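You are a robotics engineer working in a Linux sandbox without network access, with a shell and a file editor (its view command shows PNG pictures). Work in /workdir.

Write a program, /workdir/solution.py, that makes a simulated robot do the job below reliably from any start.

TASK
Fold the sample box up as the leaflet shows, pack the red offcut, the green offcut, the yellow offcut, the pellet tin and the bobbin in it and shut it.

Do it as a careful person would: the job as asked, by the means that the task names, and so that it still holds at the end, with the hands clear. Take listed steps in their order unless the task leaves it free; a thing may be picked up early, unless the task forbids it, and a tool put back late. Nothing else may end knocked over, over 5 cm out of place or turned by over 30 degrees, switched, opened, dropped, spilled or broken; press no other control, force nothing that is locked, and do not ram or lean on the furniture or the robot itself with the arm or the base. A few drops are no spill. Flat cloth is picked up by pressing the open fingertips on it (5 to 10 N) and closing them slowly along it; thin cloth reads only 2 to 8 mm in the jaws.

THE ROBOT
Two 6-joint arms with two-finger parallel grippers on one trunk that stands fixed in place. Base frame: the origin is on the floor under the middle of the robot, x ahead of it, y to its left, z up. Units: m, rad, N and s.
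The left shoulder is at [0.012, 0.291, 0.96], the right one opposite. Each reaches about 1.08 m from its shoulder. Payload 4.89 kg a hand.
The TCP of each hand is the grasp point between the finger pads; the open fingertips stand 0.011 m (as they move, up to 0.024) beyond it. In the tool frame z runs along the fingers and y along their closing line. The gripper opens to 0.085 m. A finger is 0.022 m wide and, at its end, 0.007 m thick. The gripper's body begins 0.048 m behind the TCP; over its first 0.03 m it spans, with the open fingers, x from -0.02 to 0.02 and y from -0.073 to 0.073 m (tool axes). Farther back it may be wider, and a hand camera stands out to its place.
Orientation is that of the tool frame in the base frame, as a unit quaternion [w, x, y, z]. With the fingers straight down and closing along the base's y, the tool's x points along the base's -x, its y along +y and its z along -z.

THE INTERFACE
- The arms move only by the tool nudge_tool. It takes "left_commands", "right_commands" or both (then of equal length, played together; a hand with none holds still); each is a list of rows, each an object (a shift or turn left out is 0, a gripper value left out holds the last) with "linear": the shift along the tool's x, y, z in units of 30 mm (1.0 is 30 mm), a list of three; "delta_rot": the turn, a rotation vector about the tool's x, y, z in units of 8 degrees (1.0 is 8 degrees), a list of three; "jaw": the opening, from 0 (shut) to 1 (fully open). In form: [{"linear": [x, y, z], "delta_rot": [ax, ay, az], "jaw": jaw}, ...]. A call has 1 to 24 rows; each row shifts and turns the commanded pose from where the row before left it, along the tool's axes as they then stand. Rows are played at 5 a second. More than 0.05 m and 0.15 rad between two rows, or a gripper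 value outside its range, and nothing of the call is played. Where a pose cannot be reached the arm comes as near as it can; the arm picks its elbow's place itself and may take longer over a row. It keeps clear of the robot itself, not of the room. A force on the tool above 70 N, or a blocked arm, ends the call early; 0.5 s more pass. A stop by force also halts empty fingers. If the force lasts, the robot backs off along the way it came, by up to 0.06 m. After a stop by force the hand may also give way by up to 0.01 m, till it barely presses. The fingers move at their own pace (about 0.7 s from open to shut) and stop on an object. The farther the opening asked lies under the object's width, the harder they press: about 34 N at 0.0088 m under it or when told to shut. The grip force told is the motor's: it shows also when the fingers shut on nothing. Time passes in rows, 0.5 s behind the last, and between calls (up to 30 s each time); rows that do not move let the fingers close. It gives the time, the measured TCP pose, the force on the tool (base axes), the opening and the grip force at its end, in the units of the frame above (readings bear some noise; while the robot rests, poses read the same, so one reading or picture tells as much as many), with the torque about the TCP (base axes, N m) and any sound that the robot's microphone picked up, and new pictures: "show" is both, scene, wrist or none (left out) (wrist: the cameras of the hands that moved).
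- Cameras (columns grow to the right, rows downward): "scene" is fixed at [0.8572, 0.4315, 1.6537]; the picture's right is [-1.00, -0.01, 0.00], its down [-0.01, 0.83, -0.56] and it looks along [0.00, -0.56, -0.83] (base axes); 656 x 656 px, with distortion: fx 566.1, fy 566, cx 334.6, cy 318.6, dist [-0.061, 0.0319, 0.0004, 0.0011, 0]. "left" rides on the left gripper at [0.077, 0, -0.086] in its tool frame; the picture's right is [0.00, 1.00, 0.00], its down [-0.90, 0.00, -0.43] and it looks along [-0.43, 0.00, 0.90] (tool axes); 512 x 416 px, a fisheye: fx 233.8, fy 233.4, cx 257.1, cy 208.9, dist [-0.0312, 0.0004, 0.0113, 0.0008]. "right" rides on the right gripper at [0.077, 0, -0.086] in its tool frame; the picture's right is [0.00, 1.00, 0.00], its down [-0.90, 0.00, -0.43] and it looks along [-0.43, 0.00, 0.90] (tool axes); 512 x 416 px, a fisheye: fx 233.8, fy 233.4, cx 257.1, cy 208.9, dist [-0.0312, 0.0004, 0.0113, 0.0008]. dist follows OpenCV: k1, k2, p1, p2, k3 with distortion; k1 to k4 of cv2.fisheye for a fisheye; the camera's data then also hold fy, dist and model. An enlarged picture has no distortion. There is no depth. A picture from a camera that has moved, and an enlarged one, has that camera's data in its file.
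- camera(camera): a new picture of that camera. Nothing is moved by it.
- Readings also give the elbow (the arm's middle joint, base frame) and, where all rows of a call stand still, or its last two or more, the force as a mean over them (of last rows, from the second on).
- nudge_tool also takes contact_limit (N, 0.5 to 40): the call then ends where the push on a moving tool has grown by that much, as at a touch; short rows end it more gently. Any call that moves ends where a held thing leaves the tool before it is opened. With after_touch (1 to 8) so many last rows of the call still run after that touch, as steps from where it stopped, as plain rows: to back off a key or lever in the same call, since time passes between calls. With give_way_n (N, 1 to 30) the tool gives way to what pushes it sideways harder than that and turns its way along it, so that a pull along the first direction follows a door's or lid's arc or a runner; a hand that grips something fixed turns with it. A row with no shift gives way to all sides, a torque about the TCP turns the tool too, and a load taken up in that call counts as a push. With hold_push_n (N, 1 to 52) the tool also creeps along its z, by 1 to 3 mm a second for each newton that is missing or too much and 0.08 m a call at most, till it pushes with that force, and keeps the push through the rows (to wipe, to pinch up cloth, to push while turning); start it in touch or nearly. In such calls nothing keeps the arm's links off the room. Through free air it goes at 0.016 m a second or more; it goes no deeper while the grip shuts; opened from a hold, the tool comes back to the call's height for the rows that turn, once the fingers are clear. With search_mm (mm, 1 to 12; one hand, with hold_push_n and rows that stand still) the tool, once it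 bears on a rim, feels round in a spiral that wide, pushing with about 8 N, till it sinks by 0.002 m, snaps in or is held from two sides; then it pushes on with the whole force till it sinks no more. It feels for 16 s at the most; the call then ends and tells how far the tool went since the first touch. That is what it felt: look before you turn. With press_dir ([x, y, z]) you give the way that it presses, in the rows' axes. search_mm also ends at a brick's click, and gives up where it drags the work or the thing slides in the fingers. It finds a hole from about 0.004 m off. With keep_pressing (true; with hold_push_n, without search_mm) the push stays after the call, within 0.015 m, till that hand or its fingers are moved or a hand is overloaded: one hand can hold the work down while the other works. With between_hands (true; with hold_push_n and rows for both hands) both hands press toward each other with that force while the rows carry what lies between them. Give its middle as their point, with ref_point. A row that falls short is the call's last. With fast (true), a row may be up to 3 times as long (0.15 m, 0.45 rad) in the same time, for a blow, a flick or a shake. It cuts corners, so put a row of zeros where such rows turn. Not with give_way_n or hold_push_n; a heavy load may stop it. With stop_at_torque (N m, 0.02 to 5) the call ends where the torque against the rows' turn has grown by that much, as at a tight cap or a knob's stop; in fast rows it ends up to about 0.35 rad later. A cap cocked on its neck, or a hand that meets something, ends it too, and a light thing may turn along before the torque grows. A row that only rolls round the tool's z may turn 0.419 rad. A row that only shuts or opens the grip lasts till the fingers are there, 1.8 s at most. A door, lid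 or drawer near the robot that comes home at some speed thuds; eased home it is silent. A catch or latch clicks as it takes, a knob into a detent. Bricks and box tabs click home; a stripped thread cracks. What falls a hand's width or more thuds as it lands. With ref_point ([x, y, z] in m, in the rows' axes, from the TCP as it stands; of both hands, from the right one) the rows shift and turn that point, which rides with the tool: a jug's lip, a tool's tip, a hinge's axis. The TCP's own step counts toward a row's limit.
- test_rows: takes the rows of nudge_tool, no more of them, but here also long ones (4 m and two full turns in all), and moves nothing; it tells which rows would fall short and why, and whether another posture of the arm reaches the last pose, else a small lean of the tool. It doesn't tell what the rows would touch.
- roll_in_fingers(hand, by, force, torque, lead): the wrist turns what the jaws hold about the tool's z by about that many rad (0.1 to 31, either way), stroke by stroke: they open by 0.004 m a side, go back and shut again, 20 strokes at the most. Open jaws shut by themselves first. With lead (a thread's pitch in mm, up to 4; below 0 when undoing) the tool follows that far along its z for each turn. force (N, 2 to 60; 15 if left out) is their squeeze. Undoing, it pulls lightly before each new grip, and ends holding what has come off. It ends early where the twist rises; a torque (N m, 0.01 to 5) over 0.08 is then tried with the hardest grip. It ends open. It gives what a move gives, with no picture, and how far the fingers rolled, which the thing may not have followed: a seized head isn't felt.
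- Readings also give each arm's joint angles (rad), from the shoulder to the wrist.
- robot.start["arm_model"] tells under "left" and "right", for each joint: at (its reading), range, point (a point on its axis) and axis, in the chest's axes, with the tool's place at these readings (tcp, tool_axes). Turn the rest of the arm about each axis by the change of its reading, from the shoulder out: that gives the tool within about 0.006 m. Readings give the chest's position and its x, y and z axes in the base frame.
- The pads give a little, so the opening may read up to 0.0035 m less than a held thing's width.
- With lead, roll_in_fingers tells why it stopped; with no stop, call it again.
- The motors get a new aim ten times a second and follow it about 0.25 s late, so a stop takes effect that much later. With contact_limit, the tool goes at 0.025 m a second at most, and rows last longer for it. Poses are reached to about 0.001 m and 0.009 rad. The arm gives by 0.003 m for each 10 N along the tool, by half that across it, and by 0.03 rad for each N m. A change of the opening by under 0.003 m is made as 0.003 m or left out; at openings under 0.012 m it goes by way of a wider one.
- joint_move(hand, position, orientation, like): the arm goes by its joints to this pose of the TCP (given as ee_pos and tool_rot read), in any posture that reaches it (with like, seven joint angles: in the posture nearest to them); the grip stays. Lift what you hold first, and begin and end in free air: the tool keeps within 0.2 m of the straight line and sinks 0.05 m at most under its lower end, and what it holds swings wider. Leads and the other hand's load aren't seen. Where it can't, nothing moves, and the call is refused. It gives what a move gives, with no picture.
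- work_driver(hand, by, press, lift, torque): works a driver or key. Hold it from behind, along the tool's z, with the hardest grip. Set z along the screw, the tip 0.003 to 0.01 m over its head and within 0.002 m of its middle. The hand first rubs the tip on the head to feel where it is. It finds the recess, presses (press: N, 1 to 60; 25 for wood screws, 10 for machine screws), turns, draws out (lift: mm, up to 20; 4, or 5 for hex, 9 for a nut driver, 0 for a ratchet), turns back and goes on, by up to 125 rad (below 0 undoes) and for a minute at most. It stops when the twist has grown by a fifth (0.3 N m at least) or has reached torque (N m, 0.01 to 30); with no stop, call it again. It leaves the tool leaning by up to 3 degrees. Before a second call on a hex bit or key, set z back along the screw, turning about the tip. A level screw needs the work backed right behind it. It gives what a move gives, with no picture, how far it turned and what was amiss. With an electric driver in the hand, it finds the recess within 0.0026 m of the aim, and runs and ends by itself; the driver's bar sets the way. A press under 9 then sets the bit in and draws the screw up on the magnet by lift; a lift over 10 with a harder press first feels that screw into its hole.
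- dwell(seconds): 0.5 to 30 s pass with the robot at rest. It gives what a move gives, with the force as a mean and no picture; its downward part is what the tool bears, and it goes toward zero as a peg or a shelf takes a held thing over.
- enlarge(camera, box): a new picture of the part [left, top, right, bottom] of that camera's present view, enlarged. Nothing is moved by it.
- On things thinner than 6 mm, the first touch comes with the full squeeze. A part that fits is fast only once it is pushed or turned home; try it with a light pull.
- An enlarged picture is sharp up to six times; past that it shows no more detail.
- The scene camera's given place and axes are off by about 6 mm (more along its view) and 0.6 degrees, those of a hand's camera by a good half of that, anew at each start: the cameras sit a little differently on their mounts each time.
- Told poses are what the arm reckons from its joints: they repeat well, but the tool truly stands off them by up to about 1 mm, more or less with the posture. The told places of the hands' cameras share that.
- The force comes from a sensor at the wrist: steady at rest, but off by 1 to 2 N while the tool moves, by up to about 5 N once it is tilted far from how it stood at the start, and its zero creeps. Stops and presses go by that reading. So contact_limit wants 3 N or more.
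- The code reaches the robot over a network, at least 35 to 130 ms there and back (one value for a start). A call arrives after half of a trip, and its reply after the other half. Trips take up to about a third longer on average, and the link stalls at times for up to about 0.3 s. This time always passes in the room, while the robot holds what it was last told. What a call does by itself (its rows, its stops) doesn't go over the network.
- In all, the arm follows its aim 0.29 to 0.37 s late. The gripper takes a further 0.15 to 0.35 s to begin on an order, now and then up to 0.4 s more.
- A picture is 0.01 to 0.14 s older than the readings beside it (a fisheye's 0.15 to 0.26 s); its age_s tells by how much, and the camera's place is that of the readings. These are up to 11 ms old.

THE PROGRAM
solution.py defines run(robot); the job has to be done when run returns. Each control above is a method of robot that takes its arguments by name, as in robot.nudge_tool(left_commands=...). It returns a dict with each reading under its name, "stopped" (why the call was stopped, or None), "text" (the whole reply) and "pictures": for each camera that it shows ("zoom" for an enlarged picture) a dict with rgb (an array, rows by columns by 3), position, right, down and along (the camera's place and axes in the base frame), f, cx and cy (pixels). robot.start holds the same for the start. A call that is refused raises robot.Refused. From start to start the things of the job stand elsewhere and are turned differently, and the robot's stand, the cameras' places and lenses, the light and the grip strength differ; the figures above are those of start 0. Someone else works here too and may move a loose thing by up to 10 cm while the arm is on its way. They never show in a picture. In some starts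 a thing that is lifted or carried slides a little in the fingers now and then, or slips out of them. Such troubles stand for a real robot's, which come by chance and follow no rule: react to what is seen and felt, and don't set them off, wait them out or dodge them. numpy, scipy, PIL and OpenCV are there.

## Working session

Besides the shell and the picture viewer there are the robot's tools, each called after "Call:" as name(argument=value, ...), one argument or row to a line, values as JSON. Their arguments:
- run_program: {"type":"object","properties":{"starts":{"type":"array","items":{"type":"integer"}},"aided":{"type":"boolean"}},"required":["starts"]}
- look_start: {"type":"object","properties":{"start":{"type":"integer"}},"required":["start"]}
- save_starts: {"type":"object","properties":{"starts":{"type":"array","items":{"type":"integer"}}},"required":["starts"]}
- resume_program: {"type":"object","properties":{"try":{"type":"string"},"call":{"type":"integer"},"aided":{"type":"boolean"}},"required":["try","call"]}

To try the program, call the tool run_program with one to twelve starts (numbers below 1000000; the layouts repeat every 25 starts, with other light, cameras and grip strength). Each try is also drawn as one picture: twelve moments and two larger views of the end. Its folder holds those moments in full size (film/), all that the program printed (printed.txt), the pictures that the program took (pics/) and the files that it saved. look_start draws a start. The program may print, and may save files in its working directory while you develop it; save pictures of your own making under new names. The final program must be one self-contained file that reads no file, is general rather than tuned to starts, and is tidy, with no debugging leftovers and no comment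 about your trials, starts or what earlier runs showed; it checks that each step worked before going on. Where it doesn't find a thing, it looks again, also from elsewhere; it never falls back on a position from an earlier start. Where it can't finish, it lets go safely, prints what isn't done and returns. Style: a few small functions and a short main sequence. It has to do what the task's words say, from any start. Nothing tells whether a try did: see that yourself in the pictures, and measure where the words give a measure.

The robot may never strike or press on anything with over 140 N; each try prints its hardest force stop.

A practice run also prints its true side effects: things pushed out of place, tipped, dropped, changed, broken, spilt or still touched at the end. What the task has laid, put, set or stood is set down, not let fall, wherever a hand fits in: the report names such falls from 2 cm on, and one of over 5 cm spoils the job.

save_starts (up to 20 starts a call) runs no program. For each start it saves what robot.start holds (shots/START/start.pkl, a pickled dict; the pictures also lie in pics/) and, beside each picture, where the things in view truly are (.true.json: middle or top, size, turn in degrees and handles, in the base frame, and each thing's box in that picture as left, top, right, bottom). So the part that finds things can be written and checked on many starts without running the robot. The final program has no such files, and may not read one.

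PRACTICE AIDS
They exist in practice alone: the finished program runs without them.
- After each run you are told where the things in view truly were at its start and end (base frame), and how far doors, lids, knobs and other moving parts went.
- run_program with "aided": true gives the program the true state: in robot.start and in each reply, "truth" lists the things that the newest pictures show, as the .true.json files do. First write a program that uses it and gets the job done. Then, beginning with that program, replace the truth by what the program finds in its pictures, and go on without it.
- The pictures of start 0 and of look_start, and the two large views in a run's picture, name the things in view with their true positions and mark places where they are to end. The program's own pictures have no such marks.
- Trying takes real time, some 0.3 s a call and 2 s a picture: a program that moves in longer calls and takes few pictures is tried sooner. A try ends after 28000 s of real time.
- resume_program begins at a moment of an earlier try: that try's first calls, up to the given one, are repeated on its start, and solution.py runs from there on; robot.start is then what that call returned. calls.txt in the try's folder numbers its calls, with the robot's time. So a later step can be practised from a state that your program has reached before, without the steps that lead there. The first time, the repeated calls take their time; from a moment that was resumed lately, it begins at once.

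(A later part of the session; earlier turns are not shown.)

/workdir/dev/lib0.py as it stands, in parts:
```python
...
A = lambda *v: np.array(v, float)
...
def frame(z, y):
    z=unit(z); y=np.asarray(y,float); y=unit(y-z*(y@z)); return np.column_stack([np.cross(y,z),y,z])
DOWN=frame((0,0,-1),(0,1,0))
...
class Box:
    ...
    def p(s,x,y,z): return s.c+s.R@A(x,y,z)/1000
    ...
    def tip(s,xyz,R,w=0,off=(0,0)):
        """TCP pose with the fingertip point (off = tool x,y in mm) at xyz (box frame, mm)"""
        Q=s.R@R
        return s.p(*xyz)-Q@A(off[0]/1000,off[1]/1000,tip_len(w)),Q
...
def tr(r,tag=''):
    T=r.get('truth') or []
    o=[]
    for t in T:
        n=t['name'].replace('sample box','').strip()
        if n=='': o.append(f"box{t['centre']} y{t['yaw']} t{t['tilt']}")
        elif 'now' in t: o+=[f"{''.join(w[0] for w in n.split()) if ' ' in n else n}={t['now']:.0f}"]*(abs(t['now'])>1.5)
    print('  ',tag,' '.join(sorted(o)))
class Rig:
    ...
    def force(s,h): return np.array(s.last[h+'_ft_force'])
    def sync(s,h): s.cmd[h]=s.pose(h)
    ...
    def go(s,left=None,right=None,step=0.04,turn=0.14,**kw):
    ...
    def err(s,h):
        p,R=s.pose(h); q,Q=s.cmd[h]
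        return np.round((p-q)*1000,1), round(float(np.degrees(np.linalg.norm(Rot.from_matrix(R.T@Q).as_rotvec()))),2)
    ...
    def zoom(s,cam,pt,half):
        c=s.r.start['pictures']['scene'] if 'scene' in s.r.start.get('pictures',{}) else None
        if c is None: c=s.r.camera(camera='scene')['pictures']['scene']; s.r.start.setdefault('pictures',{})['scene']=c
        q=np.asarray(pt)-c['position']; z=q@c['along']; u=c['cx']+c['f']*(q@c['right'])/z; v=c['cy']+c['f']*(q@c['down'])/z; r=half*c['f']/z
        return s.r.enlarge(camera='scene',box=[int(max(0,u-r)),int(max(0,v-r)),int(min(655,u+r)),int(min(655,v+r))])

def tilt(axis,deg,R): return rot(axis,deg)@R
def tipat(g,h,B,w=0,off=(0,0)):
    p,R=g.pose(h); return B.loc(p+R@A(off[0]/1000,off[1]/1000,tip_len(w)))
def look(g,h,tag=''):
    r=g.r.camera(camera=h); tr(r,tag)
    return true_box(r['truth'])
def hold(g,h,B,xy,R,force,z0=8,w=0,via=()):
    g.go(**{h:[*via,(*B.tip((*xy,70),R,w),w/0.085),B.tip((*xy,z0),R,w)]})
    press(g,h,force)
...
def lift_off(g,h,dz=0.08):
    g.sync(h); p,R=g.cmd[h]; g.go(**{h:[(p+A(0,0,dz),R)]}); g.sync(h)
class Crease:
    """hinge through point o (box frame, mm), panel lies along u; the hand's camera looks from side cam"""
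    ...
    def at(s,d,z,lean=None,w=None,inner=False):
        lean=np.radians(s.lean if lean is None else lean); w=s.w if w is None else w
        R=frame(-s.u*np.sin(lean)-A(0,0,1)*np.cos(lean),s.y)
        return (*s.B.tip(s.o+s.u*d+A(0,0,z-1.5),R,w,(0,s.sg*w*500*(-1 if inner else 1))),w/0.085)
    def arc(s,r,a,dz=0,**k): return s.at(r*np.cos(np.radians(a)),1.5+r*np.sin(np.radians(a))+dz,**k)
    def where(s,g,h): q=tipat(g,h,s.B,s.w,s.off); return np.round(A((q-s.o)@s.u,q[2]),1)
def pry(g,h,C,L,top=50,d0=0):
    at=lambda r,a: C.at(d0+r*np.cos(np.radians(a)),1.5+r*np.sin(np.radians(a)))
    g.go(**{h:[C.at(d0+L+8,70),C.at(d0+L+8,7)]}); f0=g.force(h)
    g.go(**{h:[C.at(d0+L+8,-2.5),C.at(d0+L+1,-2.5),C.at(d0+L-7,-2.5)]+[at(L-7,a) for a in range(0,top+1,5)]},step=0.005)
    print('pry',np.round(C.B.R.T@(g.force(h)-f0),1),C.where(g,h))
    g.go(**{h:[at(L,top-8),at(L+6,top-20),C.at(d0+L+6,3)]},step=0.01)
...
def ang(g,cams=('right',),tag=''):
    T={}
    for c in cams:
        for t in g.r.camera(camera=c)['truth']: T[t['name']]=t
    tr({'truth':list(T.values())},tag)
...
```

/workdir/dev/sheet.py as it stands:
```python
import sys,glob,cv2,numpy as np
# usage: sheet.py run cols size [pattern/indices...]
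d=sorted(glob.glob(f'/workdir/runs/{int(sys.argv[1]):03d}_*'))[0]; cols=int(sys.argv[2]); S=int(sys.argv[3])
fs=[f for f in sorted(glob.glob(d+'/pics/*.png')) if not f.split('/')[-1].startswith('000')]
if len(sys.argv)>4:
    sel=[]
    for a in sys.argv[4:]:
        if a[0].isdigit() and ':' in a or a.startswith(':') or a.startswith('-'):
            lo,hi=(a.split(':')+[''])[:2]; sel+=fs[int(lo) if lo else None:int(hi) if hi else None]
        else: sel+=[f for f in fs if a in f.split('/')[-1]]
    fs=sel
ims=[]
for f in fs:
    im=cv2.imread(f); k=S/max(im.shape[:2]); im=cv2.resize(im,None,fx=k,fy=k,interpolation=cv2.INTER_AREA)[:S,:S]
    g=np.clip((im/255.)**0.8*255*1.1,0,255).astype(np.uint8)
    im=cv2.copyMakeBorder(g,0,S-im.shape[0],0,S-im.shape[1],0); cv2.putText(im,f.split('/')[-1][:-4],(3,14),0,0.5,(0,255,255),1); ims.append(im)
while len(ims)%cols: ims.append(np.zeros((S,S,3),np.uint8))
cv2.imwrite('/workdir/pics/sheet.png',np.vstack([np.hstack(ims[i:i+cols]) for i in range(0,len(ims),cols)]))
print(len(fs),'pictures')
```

View /workdir/pics/sheet.png

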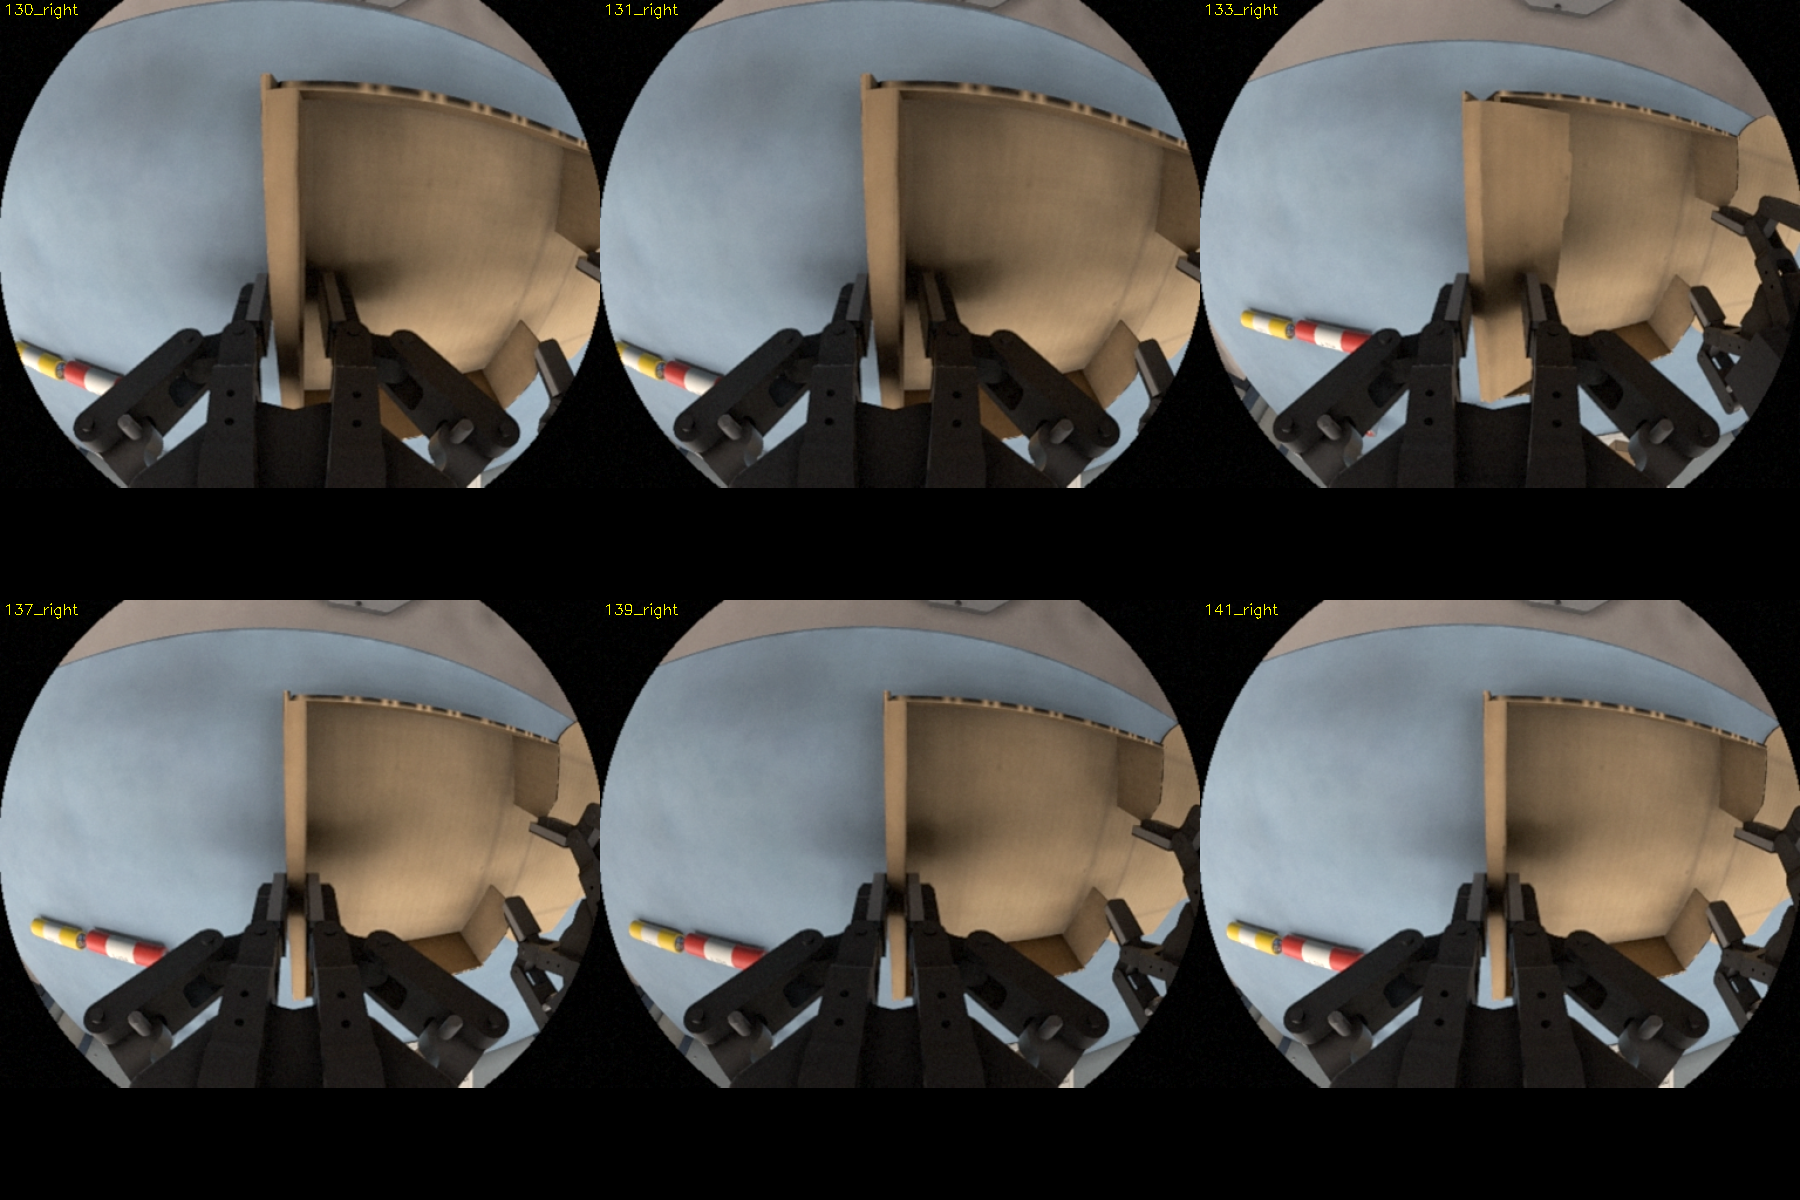

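```bash
cd /workdir; 
cat > dev/e12.py <<'EOF'
def run(robot):
    g=Rig(robot); h='right'
    B=look(g,h)
    C=Crease(B,(0,-81.5),(0,-1),(-1,0),lean=0,w=0)
    f0=A(0,0,0)
    def M(z,w,j=None): p,R=B.tip((0,-81.5+3.5,z),C.at(0,0)[1].T.T if 0 else B.R.T@C.at(0,0)[1],0.010); return p,R,(w/85)
    def rep(t): print(t,np.round(C.B.R.T@(g.force(h)-f0),1),g.err(h)[0],g.last[h+'_grip_width'],g.last[h+'_grip_force']); ang(g)
    g.go(right=[M(4,0)]*4); rep('shut')
    g.go(right=[M(4,14)]*3+[M(16,14)]*2,step=0.005); rep('up')
    g.go(right=[M(16,0)]*4); rep('shut')
    for z in (12,8,4):
        g.go(right=[M(z,0)]*2,step=0.003); rep(z)
    g.sync(h); z=tipat(g,h,B,0.01)[2]
    g.go(right=[M(z,30)]*4); rep('open')
    g.go(right=[M(70,30)],step=0.01); rep('out')
    lift_off(g,'left',0.1); B=look(g,h,'rest'); ang(g,('left',))
EOF
cat dev/lib0.py dev/e12.py > solution.py
```

```text
(no output)
```

Call:
resume_program(
  try="040_start6",
  call=96,
  aided=true,
)

```text
start 6: the program ran to its end; ended at 187 s after 20 calls; force stops 0; side effects: none; picture: runs/042_start6/film.png
truly, at the start (base frame, m): sample box middle [0.72, -0.067, 0.741], turned 6.0 degrees; red offcut middle [0.86, -0.315, 0.752], turned 91.0 degrees; sample box inside top [0.72, -0.065, 0.743], turned 6.0 degrees; green offcut middle [0.988, -0.199, 0.752], turned -66.0 degrees; yellow offcut middle [0.872, -0.437, 0.752], turned -87.0 degrees; pellet tin middle [1.072, -0.335, 0.755], turned 130.0 degrees; bobbin middle [0.903, 0.484, 0.755], turned 98.0 degrees; sample box left lid wing middle [0.591, 0.13, 0.741], turned to 0.0 degrees (shut 90.0, open 0.0); sample box left back ear middle [0.593, 0.025, 0.741], turned to 0.0 degrees (shut 90.0, open 0.0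); sample box lid middle [0.697, 0.139, 0.741], turned to 0.0 degrees (shut 90.0, open 0.0); sample box back wall middle [0.708, 0.039, 0.741], turned to -0.0 degrees (shut 90.0, open 0.0); sample box inner wall middle [0.738, -0.227, 0.741], turned to -0.0 degrees (shut 90.0, open 0.0); sample box left side middle [0.605, -0.08, 0.741], turned to 0.0 degrees (shut 90.0, open 0.0); sample box lid flap middle [0.686, 0.235, 0.741], turned to 0.0 degrees (shut 90.0, open 0.0); sample box left front ear middle [0.617, -0.187, 0.741], turned to -0.0 degrees (shut 90.0, open 0.0); sample box wall top middle [0.735, -0.2, 0.741], turned to -0.0 degrees (shut 90.0, open 0.0)
truly, at the end (base frame, m): sample box middle [0.724, -0.066, 0.741], turned 5.0 degrees; red offcut middle [0.86, -0.315, 0.752], turned 91.0 degrees; sample box inside top [0.724, -0.064, 0.743], turned 5.0 degrees; green offcut middle [0.988, -0.199, 0.752], turned -66.0 degrees; yellow offcut middle [0.872, -0.437, 0.752], turned -87.0 degrees; pellet tin middle [1.072, -0.335, 0.755], turned 130.0 degrees; bobbin middle [0.903, 0.484, 0.755], turned 98.0 degrees; sample box wall top middle [0.731, -0.144, 0.792], turned to 69.9 degrees (shut 90.0, open 0.0); sample box inner wall middle [0.73, -0.139, 0.769], turned to 105.4 degrees (shut 90.0, open 0.0); sample box front wall middle [0.731, -0.147, 0.766], turned to 89.5 degrees (shut 90.0, open 0.0); sample box left side middle [0.633, -0.073, 0.766], turned to 89.8 degrees (shut 90.0, open 0.0); sample box right side middle [0.815, -0.059, 0.766], turned to 91.6 degrees (shut 90.0, open 0.0); sample box right back ear middle [0.782, 0.024, 0.765], turned to 76.3 degrees (shut 90.0, open 0.0); sample box left back ear middle [0.653, 0.013, 0.766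], turned to 76.5 degrees (shut 90.0, open 0.0); sample box back wall middle [0.716, 0.04, 0.742], turned to 0.0 degrees (shut 90.0, open 0.0); sample box lid middle [0.708, 0.141, 0.742], turned to -0.0 degrees (shut 90.0, open 0.0)
truly, parts that move: sample box left lid wing turns from 90 (shut) to 0 (open) degrees: 0 at the start, 0 to 0 on the way, 0 at the end; sample box left back ear turns from 90 (shut) to 0 (open) degrees: 0 at the start, 0 to 79.3 on the way, 76.5 at the end; sample box lid turns from 90 (shut) to 0 (open) degrees: 0 at the start, -0.1 to 0 on the way, -0 at the end; sample box back wall turns from 90 (shut) to 0 (open) degrees: -0 at the start, -0 to 0.2 on the way, 0 at the end; sample box inner wall turns from 90 (shut) to 0 (open) degrees: -0 at the start, -0 to 110.6 on the way, 105.4 at the end; sample box left side turns from 90 (shut) to 0 (open) degrees: 0 at the start, 0 to 91.9 on the way, 89.8 at the end; sample box lid flap turns from 90 (shut) to 0 (open) degrees: 0 at the start, 0 to 0 on the way, 0 at the end; sample box left front ear turns from 90 (shut) to 0 (open) degrees: -0 at the start, -0 to -0 on the way, -0 at the end
    box[0.724, -0.067, 0.741] y5.0 t0 fw=90 iw=109 lbe=76 ls=92 rbe=76 rs=92 wt=70
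shut [-1.1 -3.3  5.6] [-0.7  0.2 -0.3] 0.0092 23.2
    box[0.724, -0.066, 0.741] y5.0 t0 fw=90 iw=110 lbe=76 ls=92 rbe=76 rs=92 wt=70
up [-0.4 -0.3 -0.3] [-0.3  1.7 -1.6] 0.0144 0.0
    box[0.724, -0.067, 0.742] y5.0 t0 fw=90 iw=109 lbe=76 ls=92 rbe=76 rs=92 wt=70
shut [-1.1 -3.2  0.1] [-0.1  1.  -1.4] 0.0092 26.9
    box[0.724, -0.066, 0.742] y5.0 t0 fw=90 iw=111 lbe=77 ls=92 rbe=77 rs=92 wt=70
12 [-1.8 -1.7  6.8] [-0.1  1.   2.3] 0.0092 26.9
    box[0.724, -0.066, 0.741] y5.0 t0 fw=90 iw=110 lbe=77 ls=92 rbe=77 rs=92 wt=70
8 [-5.3 -2.7 16.6] [-0.1  1.   6.2] 0.0092 26.8
    box[0.724, -0.066, 0.741] y5.0 t0 fw=90 iw=110 lbe=77 ls=92 rbe=77 rs=92 wt=70
OFF right (array([-0.1,  1. , 10.1]), 0.27) 
4 [-7.8 -3.1 26. ] [-0.1  1.  10.1] 0.0092 26.6
    box[0.724, -0.066, 0.741] y5.0 t0 fw=90 iw=110 lbe=77 ls=92 rbe=77 rs=92 wt=70
OFF right (array([ -0.7,   1. , -11.6]), 0.37) 
open [-0.5 -0.5  0.9] [ -0.7   1.  -11.6] 0.0304 0.1
    box[0.724, -0.066, 0.741] y5.0 t0 fw=90 iw=107 lbe=77 ls=92 rbe=77 rs=92 wt=70
OFF right (array([ -0.2,   0.5, -12.4]), 0.27) 
out [-0.5 -0.2 -0.1] [ -0.2   0.5 -12.4] 0.0304 0.1
    box[0.724, -0.066, 0.742] y5.0 t0 fw=90 iw=106 lbe=77 ls=92 rbe=77 rs=92 wt=70
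   rest box[0.724, -0.066, 0.741] y5.0 t0 fw=90 iw=105 lbe=76 ls=90 rbe=76 rs=92 wt=70
    box[0.724, -0.066, 0.741] y5.0 t0 fw=90 iw=105 lbe=76 ls=90 rbe=76 rs=92 wt=70
```

```bash
cd /workdir; tail -3 runs/042_start6/calls.txt; cat >> dev/lib0.py <<'EOF'
def wzoom(g,h,pt,half_deg=14):
    c=g.r.camera(camera=h); tr(c,'z'); c=c['pictures'][h]
    q=np.asarray(pt)-c['position']; x,y,z=q@c['right'],q@c['down'],q@c['along']; th=np.arctan2(np.hypot(x,y),z); k=c['f']*th/np.hypot(x,y)
    u,v=c['cx']+k*x,c['cy']+k*y; r=c['f']*np.radians(half_deg)
    return g.r.enlarge(camera=h,box=[int(max(0,u-r)),int(max(0,v-r)),int(min(511,u+r)),int(min(415,v+r))])
EOF
cat > dev/e12.py <<'EOF'
def run(robot):
    g=Rig(robot); h='right'
    B=look(g,h)
    g.go(right=[(g.cmd[h][0]+A(0,-0.15,0.1),g.cmd[h][1])])
    R=frame((0,-0.35,-1),(1,0,0))
    g.go(left=[(*B.tip((0,0,100),R,0.085),1),B.tip((0,-20,35),R,0.085)])
    wzoom(g,'left',B.p(50,-73,3),13); wzoom(g,'left',B.p(-50,-73,3),13)
    g.go(left=[B.tip((0,0,100),R,0.085)])
    R=frame((0,0,-1),(0,1,0))
    g.go(right=[(*B.tip((-40,-160,100),R,0.085),1),B.tip((-70,-130,30),R,0.085)])
    wzoom(g,'right',B.p(-90,-78,25),18)
    g.go(left=[(g.cmd['left'][0],g.cmd['left'][1])]*24); ang(g,('left',))
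EOF
cat dev/lib0.py dev/e12.py > solution.py
```

```text
114 187.2 s nudge_tool
115 187.3 s camera
116 187.4 s camera
```

Call:
resume_program(
  try="042_start6",
  call=116,
  aided=true,
)

```text
start 6: the program ran to its end; ended at 201 s after 13 calls; force stops 0; side effects: lot box roll is still touched; picture: runs/043_start6/film.png
truly, at the start (base frame, m): sample box middle [0.72, -0.067, 0.741], turned 6.0 degrees; red offcut middle [0.86, -0.315, 0.752], turned 91.0 degrees; sample box inside top [0.72, -0.065, 0.743], turned 6.0 degrees; green offcut middle [0.988, -0.199, 0.752], turned -66.0 degrees; yellow offcut middle [0.872, -0.437, 0.752], turned -87.0 degrees; pellet tin middle [1.072, -0.335, 0.755], turned 130.0 degrees; bobbin middle [0.903, 0.484, 0.755], turned 98.0 degrees; sample box left lid wing middle [0.591, 0.13, 0.741], turned to 0.0 degrees (shut 90.0, open 0.0); sample box left back ear middle [0.593, 0.025, 0.741], turned to 0.0 degrees (shut 90.0, open 0.0); sample box lid middle [0.697, 0.139, 0.741], turned to 0.0 degrees (shut 90.0, open 0.0); sample box back wall middle [0.708, 0.039, 0.741], turned to -0.0 degrees (shut 90.0, open 0.0); sample box inner wall middle [0.738, -0.227, 0.741], turned to -0.0 degrees (shut 90.0, open 0.0); sample box left side middle [0.605, -0.08, 0.741], turned to 0.0 degrees (shut 90.0, open 0.0); sample box lid flap middle [0.686, 0.235, 0.741], turned to 0.0 degrees (shut 90.0, open 0.0); sample box left front ear middle [0.617, -0.187, 0.741], turned to -0.0 degrees (shut 90.0, open 0.0); sample box wall top middle [0.735, -0.2, 0.741], turned to -0.0 degrees (shut 90.0, open 0.0)
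truly, at the end (base frame, m): sample box middle [0.722, -0.034, 0.741], turned 1.0 degrees; red offcut middle [0.86, -0.315, 0.752], turned 91.0 degrees; sample box inside top [0.722, -0.033, 0.743], turned 1.0 degrees; green offcut middle [0.988, -0.199, 0.752], turned -66.0 degrees; yellow offcut middle [0.872, -0.437, 0.752], turned -87.0 degrees; pellet tin middle [1.072, -0.335, 0.755], turned 130.0 degrees; bobbin middle [0.903, 0.484, 0.755], turned 98.0 degrees; sample box inner wall middle [0.724, -0.118, 0.795], turned to 59.3 degrees (shut 90.0, open 0.0); sample box wall top middle [0.724, -0.143, 0.785], turned to 50.0 degrees (shut 90.0, open 0.0); sample box left front ear middle [0.658, -0.117, 0.77], turned to 83.8 degrees (shut 90.0, open 0.0); sample box front wall middle [0.724, -0.13, 0.762], turned to 55.6 degrees (shut 90.0, open 0.0); sample box right front ear middle [0.79, -0.114, 0.77], turned to 84.8 degrees (shut 90.0, open 0.0); sample box right side middle [0.817, -0.033, 0.766], turned to 82.2 degrees (shut 90.0, open 0.0); sample box left side middle [0.628, -0.036, 0.766], turned to 82.5 degrees (shut 90.0, open 0.0); sample box right back ear middle [0.789, 0.051, 0.769], turned to 76.3 degrees (shut 90.0, open 0.0); sample box left back ear middle [0.653, 0.049, 0.769], turned to 76.5 degrees (shut 90.0, open 0.0)
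truly, parts that move: sample box left lid wing turns from 90 (shut) to 0 (open) degrees: 0 at the start, 0 to 0 on the way, 0 at the end; sample box left back ear turns from 90 (shut) to 0 (open) degrees: 0 at the start, 0 to 77.4 on the way, 76.5 at the end; sample box lid turns from 90 (shut) to 0 (open) degrees: 0 at the start, -0.1 to 0.1 on the way, 0.1 at the end; sample box back wall turns from 90 (shut) to 0 (open) degrees: -0 at the start, -0.8 to 0.2 on the way, 0 at the end; sample box inner wall turns from 90 (shut) to 0 (open) degrees: -0 at the start, -0 to 110.6 on the way, 59.3 at the end; sample box left side turns from 90 (shut) to 0 (open) degrees: 0 at the start, 0 to 91.9 on the way, 82.5 at the end; sample box lid flap turns from 90 (shut) to 0 (open) degrees: 0 at the start, 0 to 0 on the way, 0 at the end; sample box left front ear turns from 90 (shut) to 0 (open) degrees: -0 at the start, -0 to 87.9 on the way, 83.8 at the end
    box[0.724, -0.066, 0.741] y5.0 t0 fw=90 iw=105 lbe=76 ls=90 rbe=76 rs=92 wt=70
   z box[0.724, -0.066, 0.741] y5.0 t0 fw=90 iw=105 lbe=76 ls=90 rbe=76 rs=92 wt=70
   z box[0.724, -0.066, 0.741] y5.0 t0 fw=90 iw=105 lbe=76 ls=90 rbe=76 rs=92 wt=70
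OFF right (array([ 3.6, -0. , 11.4]), 1.59) 
   z box[0.722, -0.055, 0.741] y3.0 t0 fw=78 iw=59 lbe=76 lfe=88 ls=85 rbe=76 rs=85 wt=52
    box[0.722, -0.034, 0.741] y1.0 t0 fw=56 iw=59 lbe=76 lfe=84 ls=82 rbe=76 rfe=85 rs=82 wt=50
```

```bash
cd /workdir; ls runs/043_start6/pics | grep png | tail -9; python dev/sheet.py 43 3 600 -7:-1
```

```text
149_left.png
150_right.png
154_left.png
155_zoom.png
156_left.png
157_zoom.png
160_right.png
161_zoom.png
163_left.png
6 pictures
```

View /workdir/pics/sheet.png

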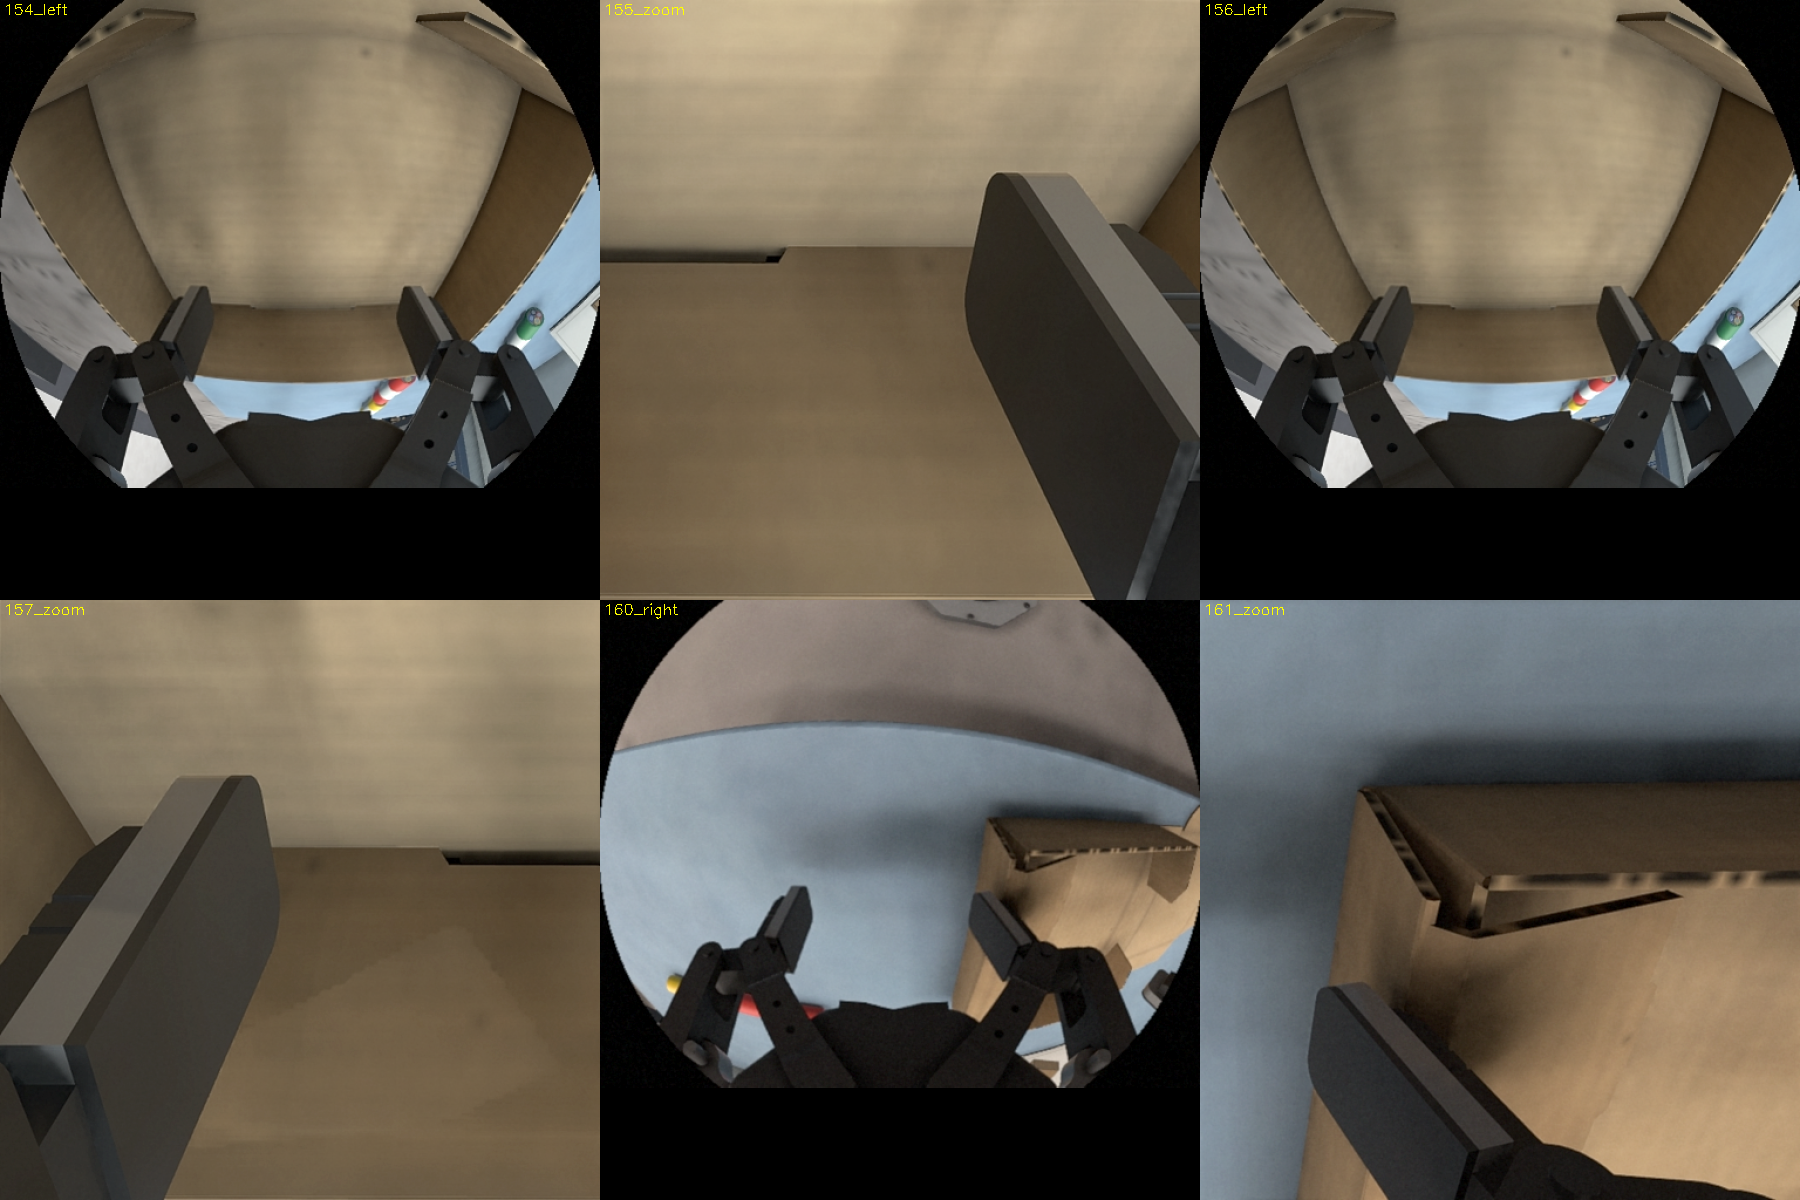

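```bash
cd /workdir; sed -n 95,101p runs/042_start6/calls.txt
cat > dev/e12.py <<'EOF'
def run(robot):
    g=Rig(robot); h='right'
    B=look(g,h)
    R0=frame((0,0,-1),np.cross(A(0,0,-1),A(-1,0,0)))
    f0=A(0,0,0)
    def M(z,w,d=-3.5,ww=0.01): return (*B.tip((0,-81.5-d,z),R0,ww),w/85)
    def rep(t): print(t,np.round(C.R.T@(g.force(h)-f0),1),g.err(h)[0],g.last[h+'_grip_width'],g.last[h+'_grip_force'],[ (t['now']) for t in g.r.camera(camera=h)['truth'] if any(k in t['name'] for k in ('wall top','inner wall','front wall'))])
    C=B
    lift_off(g,'left',0.1); rep('left off')
    g.go(right=[M(5,18)]*4); rep('open')
    g.go(right=[M(62,18)],step=0.012); rep('up')
    g.go(right=[M(62,0,-5.5,0)]*4+[M(56,0,-5.5,0)])
    for z in (52,48,44,40,36):
        g.go(right=[M(z,0,-5.5,0)]*2,step=0.003); rep(z)
    g.go(right=[M(80,0,-5.5,0)]); rep('rest')
EOF
cat dev/lib0.py dev/e12.py > solution.py
```

```text
95 170.3 s nudge_tool
96 170.4 s camera
97 170.6 s camera
98 172.1 s nudge_tool
99 172.2 s camera
100 175.6 s nudge_tool
101 175.7 s camera
```

Call:
resume_program(
  try="042_start6",
  call=99,
  aided=true,
)

```text
start 6: the program ran to its end; ended at 188 s after 20 calls; force stops 0; side effects: none; picture: runs/044_start6/film.png
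truly, at the start (base frame, m): sample box middle [0.72, -0.067, 0.741], turned 6.0 degrees; red offcut middle [0.86, -0.315, 0.752], turned 91.0 degrees; sample box inside top [0.72, -0.065, 0.743], turned 6.0 degrees; green offcut middle [0.988, -0.199, 0.752], turned -66.0 degrees; yellow offcut middle [0.872, -0.437, 0.752], turned -87.0 degrees; pellet tin middle [1.072, -0.335, 0.755], turned 130.0 degrees; bobbin middle [0.903, 0.484, 0.755], turned 98.0 degrees; sample box left lid wing middle [0.591, 0.13, 0.741], turned to 0.0 degrees (shut 90.0, open 0.0); sample box left back ear middle [0.593, 0.025, 0.741], turned to 0.0 degrees (shut 90.0, open 0.0); sample box lid middle [0.697, 0.139, 0.741], turned to 0.0 degrees (shut 90.0, open 0.0); sample box back wall middle [0.708, 0.039, 0.741], turned to -0.0 degrees (shut 90.0, open 0.0); sample box inner wall middle [0.738, -0.227, 0.741], turned to -0.0 degrees (shut 90.0, open 0.0); sample box left side middle [0.605, -0.08, 0.741], turned to 0.0 degrees (shut 90.0, open 0.0); sample box lid flap middle [0.686, 0.235, 0.741], turned to 0.0 degrees (shut 90.0, open 0.0); sample box left front ear middle [0.617, -0.187, 0.741], turned to -0.0 degrees (shut 90.0, open 0.0); sample box wall top middle [0.735, -0.2, 0.741], turned to -0.0 degrees (shut 90.0, open 0.0)
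truly, at the end (base frame, m): sample box middle [0.726, -0.066, 0.742], turned 5.0 degrees; red offcut middle [0.86, -0.315, 0.752], turned 91.0 degrees; sample box inside top [0.725, -0.064, 0.743], turned 5.0 degrees; green offcut middle [0.988, -0.199, 0.752], turned -66.0 degrees; yellow offcut middle [0.872, -0.437, 0.752], turned -87.0 degrees; pellet tin middle [1.072, -0.335, 0.755], turned 130.0 degrees; bobbin middle [0.903, 0.484, 0.755], turned 98.0 degrees; sample box wall top middle [0.732, -0.144, 0.79], turned to 94.9 degrees (shut 90.0, open 0.0); sample box front wall middle [0.732, -0.147, 0.766], turned to 89.4 degrees (shut 90.0, open 0.0); sample box inner wall middle [0.731, -0.14, 0.766], turned to 84.3 degrees (shut 90.0, open 0.0); sample box right back ear middle [0.783, 0.024, 0.766], turned to 75.8 degrees (shut 90.0, open 0.0); sample box left back ear middle [0.654, 0.014, 0.766], turned to 75.6 degrees (shut 90.0, open 0.0); sample box left side middle [0.635, -0.073, 0.766], turned to 90.5 degrees (shut 90.0, open 0.0); sample box right side middle [0.817, -0.059, 0.766], turned to 90.5 degrees (shut 90.0, open 0.0); sample box back wall middle [0.717, 0.04, 0.742], turned to -0.1 degrees (shut 90.0, open 0.0); sample box lid middle [0.709, 0.141, 0.742], turned to 0.1 degrees (shut 90.0, open 0.0)
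truly, parts that move: sample box left lid wing turns from 90 (shut) to 0 (open) degrees: 0 at the start, 0 to 0 on the way, 0 at the end; sample box left back ear turns from 90 (shut) to 0 (open) degrees: 0 at the start, 0 to 76.1 on the way, 75.6 at the end; sample box lid turns from 90 (shut) to 0 (open) degrees: 0 at the start, -0.1 to 0.1 on the way, 0.1 at the end; sample box back wall turns from 90 (shut) to 0 (open) degrees: -0 at the start, -0.2 to 0.1 on the way, -0.1 at the end; sample box inner wall turns from 90 (shut) to 0 (open) degrees: -0 at the start, -0 to 110.3 on the way, 84.3 at the end; sample box left side turns from 90 (shut) to 0 (open) degrees: 0 at the start, 0 to 91.8 on the way, 90.5 at the end; sample box lid flap turns from 90 (shut) to 0 (open) degrees: 0 at the start, 0 to 0 on the way, 0 at the end; sample box left front ear turns from 90 (shut) to 0 (open) degrees: -0 at the start, -0 to -0 on the way, -0 at the end
    box[0.724, -0.066, 0.741] y5.0 t0 fw=90 iw=110 lbe=76 ls=92 rbe=76 rs=92 wt=70
left off [-0.2 -0.3  4.2] [0.7 1.  0. ] 0.0092 23.1 [110.1, 90.0, 70.0]
open [-0.  -0.3  0.4] [ 0.3  1.1 -1.8] 0.0185 0.1 [108.3, 89.8, 70.4]
up [-0.4  0.3 -0.1] [-0.2  0.9 -1.8] 0.0185 0.1 [70.5, 108.2, 89.8]
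52 [-2.5 -0.9  7.6] [0.  1.2 1.8] 0.0 20.2 [70.8, 107.9, 89.7]
48 [-5.2  0.1 14.6] [0.1 1.1 5.6] 0.0 19.5 [71.7, 107.0, 89.6]
>> heard: click, click
44 [-6.9  0.1 20.1] [0.1 1.7 7.9] 0.0 20.1 [86.8, 92.4, 89.4]
OFF right (array([ 0.3,  1.8, 11.1]), 0.23) 
40 [-8.7 -0.5 27. ] [ 0.3  1.8 11.1] 0.0 20.0 [94.6, 84.5, 89.5]
OFF right (array([ 0.3,  1.8, 15. ]), 0.31) 
36 [-8.8  0.4 35.1] [ 0.3  1.8 15. ] 0.0 19.5 [94.9, 84.3, 89.5]
rest [-0.8 -0.6  0.6] [ 0.2  1.3 -2. ] 0.0 20.5 [94.9, 89.4, 84.3]
```

```bash
cd /workdir; tail -2 runs/044_start6/calls.txt; cat >> dev/lib0.py <<'EOF'
def flatten(g,h,B,o,u,cam,L,hold_rows=15):
    C=Crease(B,o,u,cam); g.go(**{h:[C.at(L+8,110)]})
    pry(g,h,C,L); ang(g,(h,),'pried')
    K=Crease(B,o,u,cam,lean=0,w=0)
    g.go(**{h:[C.at(L+14,40),C.at(L+14,60)]})
    g.go(**{h:[K.at(L+18,60)]*4+[K.at(L+18,3)]}); f0=g.force(h)
    g.go(**{h:[K.at(*p) for p in [(51,6),(46,11),(36,17),(24,22),(12,27),(0,28),(-12,23),(-20,16)]]},step=0.01); print(np.round(B.R.T@(g.force(h)-f0),1),K.where(g,h)); ang(g,(h,),'mid')
    g.go(**{h:[K.at(-24,8),K.at(-25,0)]+[K.at(-25,0)]*hold_rows},step=0.005); print(np.round(B.R.T@(g.force(h)-f0),1),K.where(g,h)); ang(g,(h,),'flat')
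    g.go(**{h:[K.at(-20,16),K.at(-8,28),K.at(10,32),K.at(30,32),K.at(30,80)]},step=0.012); ang(g,(h,),'rest')
EOF
cat > dev/e13.py <<'EOF'
def run(robot):
    g=Rig(robot); h='left'
    B=look(g,h)
    Rl=frame((0,0,-1),np.cross(A(0,0,-1),A(0,1,0)))
    g.go(left=[(*B.tip((-120,280,130),Rl,0.085),1)])
    hold(g,'right',B,(0,175),tilt((1,0,0),35,DOWN),40,via=[B.tip((0,0,130),DOWN),B.tip((0,150,110),tilt((1,0,0),35,DOWN))])
    B=look(g,h,'held')
    flatten(g,h,B,(-86.8,240),(-1,0),(0,1),41.7); B=look(g,h)
    flatten(g,h,B,(86.8,240),(1,0),(0,1),41.7); B=look(g,h)
    flatten(g,h,B,(0,283.5),(0,1),(-1,0),40.5); B=look(g,h); g.zoom('scene',B.p(0,150,30),0.25)
EOF
cat dev/lib0.py dev/e13.py > solution.py
```

```text
118 187.6 s nudge_tool
119 187.7 s camera
```

Call:
resume_program(
  try="044_start6",
  call=119,
  aided=true,
)

```text
start 6: the program ran to its end; ended at 269 s after 49 calls; force stops 0; side effects: lot box lid is still touched; picture: runs/045_start6/film.png
truly, at the start (base frame, m): sample box middle [0.72, -0.067, 0.741], turned 6.0 degrees; red offcut middle [0.86, -0.315, 0.752], turned 91.0 degrees; sample box inside top [0.72, -0.065, 0.743], turned 6.0 degrees; green offcut middle [0.988, -0.199, 0.752], turned -66.0 degrees; yellow offcut middle [0.872, -0.437, 0.752], turned -87.0 degrees; pellet tin middle [1.072, -0.335, 0.755], turned 130.0 degrees; bobbin middle [0.903, 0.484, 0.755], turned 98.0 degrees; sample box left lid wing middle [0.591, 0.13, 0.741], turned to 0.0 degrees (shut 90.0, open 0.0); sample box left back ear middle [0.593, 0.025, 0.741], turned to 0.0 degrees (shut 90.0, open 0.0); sample box lid middle [0.697, 0.139, 0.741], turned to 0.0 degrees (shut 90.0, open 0.0); sample box back wall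 middle [0.708, 0.039, 0.741], turned to -0.0 degrees (shut 90.0, open 0.0); sample box inner wall middle [0.738, -0.227, 0.741], turned to -0.0 degrees (shut 90.0, open 0.0); sample box left side middle [0.605, -0.08, 0.741], turned to 0.0 degrees (shut 90.0, open 0.0); sample box lid flap middle [0.686, 0.235, 0.741], turned to 0.0 degrees (shut 90.0, open 0.0); sample box left front ear middle [0.617, -0.187, 0.741], turned to -0.0 degrees (shut 90.0, open 0.0); sample box wall top middle [0.735, -0.2, 0.741], turned to -0.0 degrees (shut 90.0, open 0.0)
truly, at the end (base frame, m): sample box middle [0.728, -0.066, 0.742], turned 4.0 degrees; red offcut middle [0.86, -0.315, 0.752], turned 91.0 degrees; sample box inside top [0.728, -0.064, 0.743], turned 4.0 degrees; green offcut middle [0.988, -0.199, 0.752], turned -66.0 degrees; yellow offcut middle [0.872, -0.437, 0.752], turned -87.0 degrees; pellet tin middle [1.072, -0.335, 0.755], turned 130.0 degrees; bobbin middle [0.903, 0.484, 0.755], turned 98.0 degrees; sample box lid middle [0.713, 0.141, 0.741], turned to 0.2 degrees (shut 90.0, open 0.0); sample box back wall middle [0.721, 0.04, 0.741], turned to -0.2 degrees (shut 90.0, open 0.0); sample box lid flap middle [0.708, 0.214, 0.761], turned to 98.6 degrees (shut 90.0, open 0.0); sample box left lid wing middle [0.629, 0.138, 0.76], turned to 98.4 degrees (shut 90.0, open 0.0); sample box left back ear middle [0.657, 0.014, 0.766], turned to 75.6 degrees (shut 90.0, open 0.0); sample box right back ear middle [0.787, 0.023, 0.766], turned to 75.7 degrees (shut 90.0, open 0.0); sample box right lid wing middle [0.818, 0.151, 0.747], turned to 18.6 degrees (shut 90.0, open 0.0); sample box left side middle [0.637, -0.072, 0.766], turned to 90.4 degrees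 (shut 90.0, open 0.0); sample box right side middle [0.819, -0.06, 0.766], turned to 90.4 degrees (shut 90.0, open 0.0)
truly, parts that move: sample box left lid wing turns from 90 (shut) to 0 (open) degrees: 0 at the start, 0 to 172 on the way, 98.4 at the end; sample box left back ear turns from 90 (shut) to 0 (open) degrees: 0 at the start, 0 to 76.1 on the way, 75.6 at the end; sample box lid turns from 90 (shut) to 0 (open) degrees: 0 at the start, -0.1 to 0.3 on the way, 0.2 at the end; sample box back wall turns from 90 (shut) to 0 (open) degrees: -0 at the start, -0.3 to 0.1 on the way, -0.2 at the end; sample box inner wall turns from 90 (shut) to 0 (open) degrees: -0 at the start, -0 to 110.3 on the way, 84.3 at the end; sample box left side turns from 90 (shut) to 0 (open) degrees: 0 at the start, 0 to 91.8 on the way, 90.4 at the end; sample box lid flap turns from 90 (shut) to 0 (open) degrees: 0 at the start, 0 to 172 on the way, 98.6 at the end; sample box left front ear turns from 90 (shut) to 0 (open) degrees: -0 at the start, -0 to -0 on the way, -0 at the end
    box[0.726, -0.066, 0.742] y5.0 t0 fw=89 iw=84 lbe=76 ls=90 rbe=76 rs=90 wt=95
   held box[0.726, -0.066, 0.742] y5.0 t0 lbe=76 ls=90 rbe=76 rs=90
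pry [-7.9  3.   1. ] [23.9 29.1]
   pried box[0.727, -0.066, 0.742] y4.0 t0 lbe=76 llw=20 ls=90 rbe=76 rs=90
[-2.  -0.   4.7] [-20.9  19.2]
   mid box[0.728, -0.066, 0.742] y4.0 t0 lbe=76 llw=140 ls=90 rbe=76 rs=90
[-2.  -0.  10.5] [-26.9   5.7]
   flat box[0.728, -0.066, 0.742] y4.0 t0 lbe=76 llw=172 ls=90 rbe=76 rs=90
   rest box[0.728, -0.066, 0.742] y4.0 t0 lbe=76 llw=98 ls=90 rbe=76 rs=90
    box[0.728, -0.066, 0.742] y4.0 t0 lbe=76 llw=98 ls=90 rbe=76 rs=90
pry [7.4 1.7 1.5] [25.6 30.7]
   pried box[0.728, -0.066, 0.742] y4.0 t0 lbe=76 llw=98 ls=90 rbe=76 rlw=19 rs=90
[0.7 0.3 0.1] [-19.5  17.8]
   mid box[0.728, -0.066, 0.742] y4.0 t0 lbe=76 llw=98 ls=90 rbe=76 rlw=19 rs=90
[0.1 0.7 2.6] [-23.7   2.6]
   flat box[0.728, -0.066, 0.742] y4.0 t0 lbe=76 llw=98 ls=90 rbe=76 rlw=19 rs=90
   rest box[0.728, -0.066, 0.742] y4.0 t0 lbe=76 llw=98 ls=90 rbe=76 rlw=19 rs=90
    box[0.728, -0.066, 0.742] y4.0 t0 lbe=76 llw=98 ls=90 rbe=76 rlw=19 rs=90
pry [-0.1 10.1  4.7] [25.6 30.7]
   pried box[0.728, -0.066, 0.742] y4.0 t0 lbe=76 lf=21 llw=98 ls=90 rbe=76 rlw=19 rs=90
[0.1 0.8 3.8] [-19.9  19.4]
   mid box[0.728, -0.066, 0.742] y4.0 t0 lbe=76 lf=145 llw=98 ls=90 rbe=76 rlw=19 rs=90
[-1.1  1.2  9.5] [-24.8   6.2]
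   flat box[0.728, -0.066, 0.742] y4.0 t0 lbe=76 lf=172 llw=98 ls=90 rbe=76 rlw=19 rs=90
   rest box[0.728, -0.066, 0.742] y4.0 t0 lbe=76 lf=99 llw=98 ls=90 rbe=76 rlw=19 rs=90
    box[0.728, -0.066, 0.742] y4.0 t0 lbe=76 lf=99 llw=98 ls=90 rbe=76 rlw=19 rs=90
```

```bash
cd /workdir; tail -3 runs/045_start6/calls.txt; cat > dev/e14.py <<'EOF'
def run(robot):
    g=Rig(robot); h='left'; g.jaw['right']=0
    B=look(g,h)
    K=Crease(B,(86.8,240),(1,0),(0,1),w=0.045)
    g.go(left=[K.at(-60,100),K.at(50,90),K.at(50,60),K.at(50,3)]); f0=g.force(h)
    g.go(left=[K.at(*p) for p in [(41,3),(36,7),(30,11),(17,18),(4,25),(-10,28),(-20,23),(-26,16)]],step=0.01); print(np.round(B.R.T@(g.force(h)-f0),1),K.where(g,h)); ang(g,(h,),'mid')
    g.go(left=[K.at(-29,8),K.at(-30,2)]+[K.at(-30,2)]*15,step=0.005); print(np.round(B.R.T@(g.force(h)-f0),1),K.where(g,h)); ang(g,(h,),'flat')
    g.go(left=[K.at(-26,16),K.at(-12,28),K.at(10,32),K.at(10,90)],step=0.012); B=look(g,h,'rest')
    lift_off(g,'right',0.1)
    g.go(right=[B.tip((0,-30,120),tilt((1,0,0),20,DOWN))])
    hold(g,'right',B,(0,-45),tilt((1,0,0),20,DOWN),25)
    C=Crease(B,(0,81.5),(0,1),(-1,0),w=0.06,lean=10)
    g.go(left=[C.at(215,100),C.at(215,5)]); f0=g.force(h)
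    g.go(left=[C.at(205,5),C.at(200,5)]+[C.arc(200-a/6,a+1) for a in range(2,31,4)],step=0.008); print(np.round(B.R.T@(g.force(h)-f0),1)); ang(g,(h,),'30')
    g.go(left=[C.arc(195-(a-30)/1.5,a,lean=10+(a-30)/2) for a in range(35,91,5)],step=0.015); print(np.round(B.R.T@(g.force(h)-f0),1)); ang(g,(h,'right'),'90'); g.zoom('scene',B.p(0,50,60),0.25)
EOF
cat dev/lib0.py dev/e14.py > solution.py
```

```text
166 268.8 s camera
167 268.9 s camera
168 269.1 s enlarge
```

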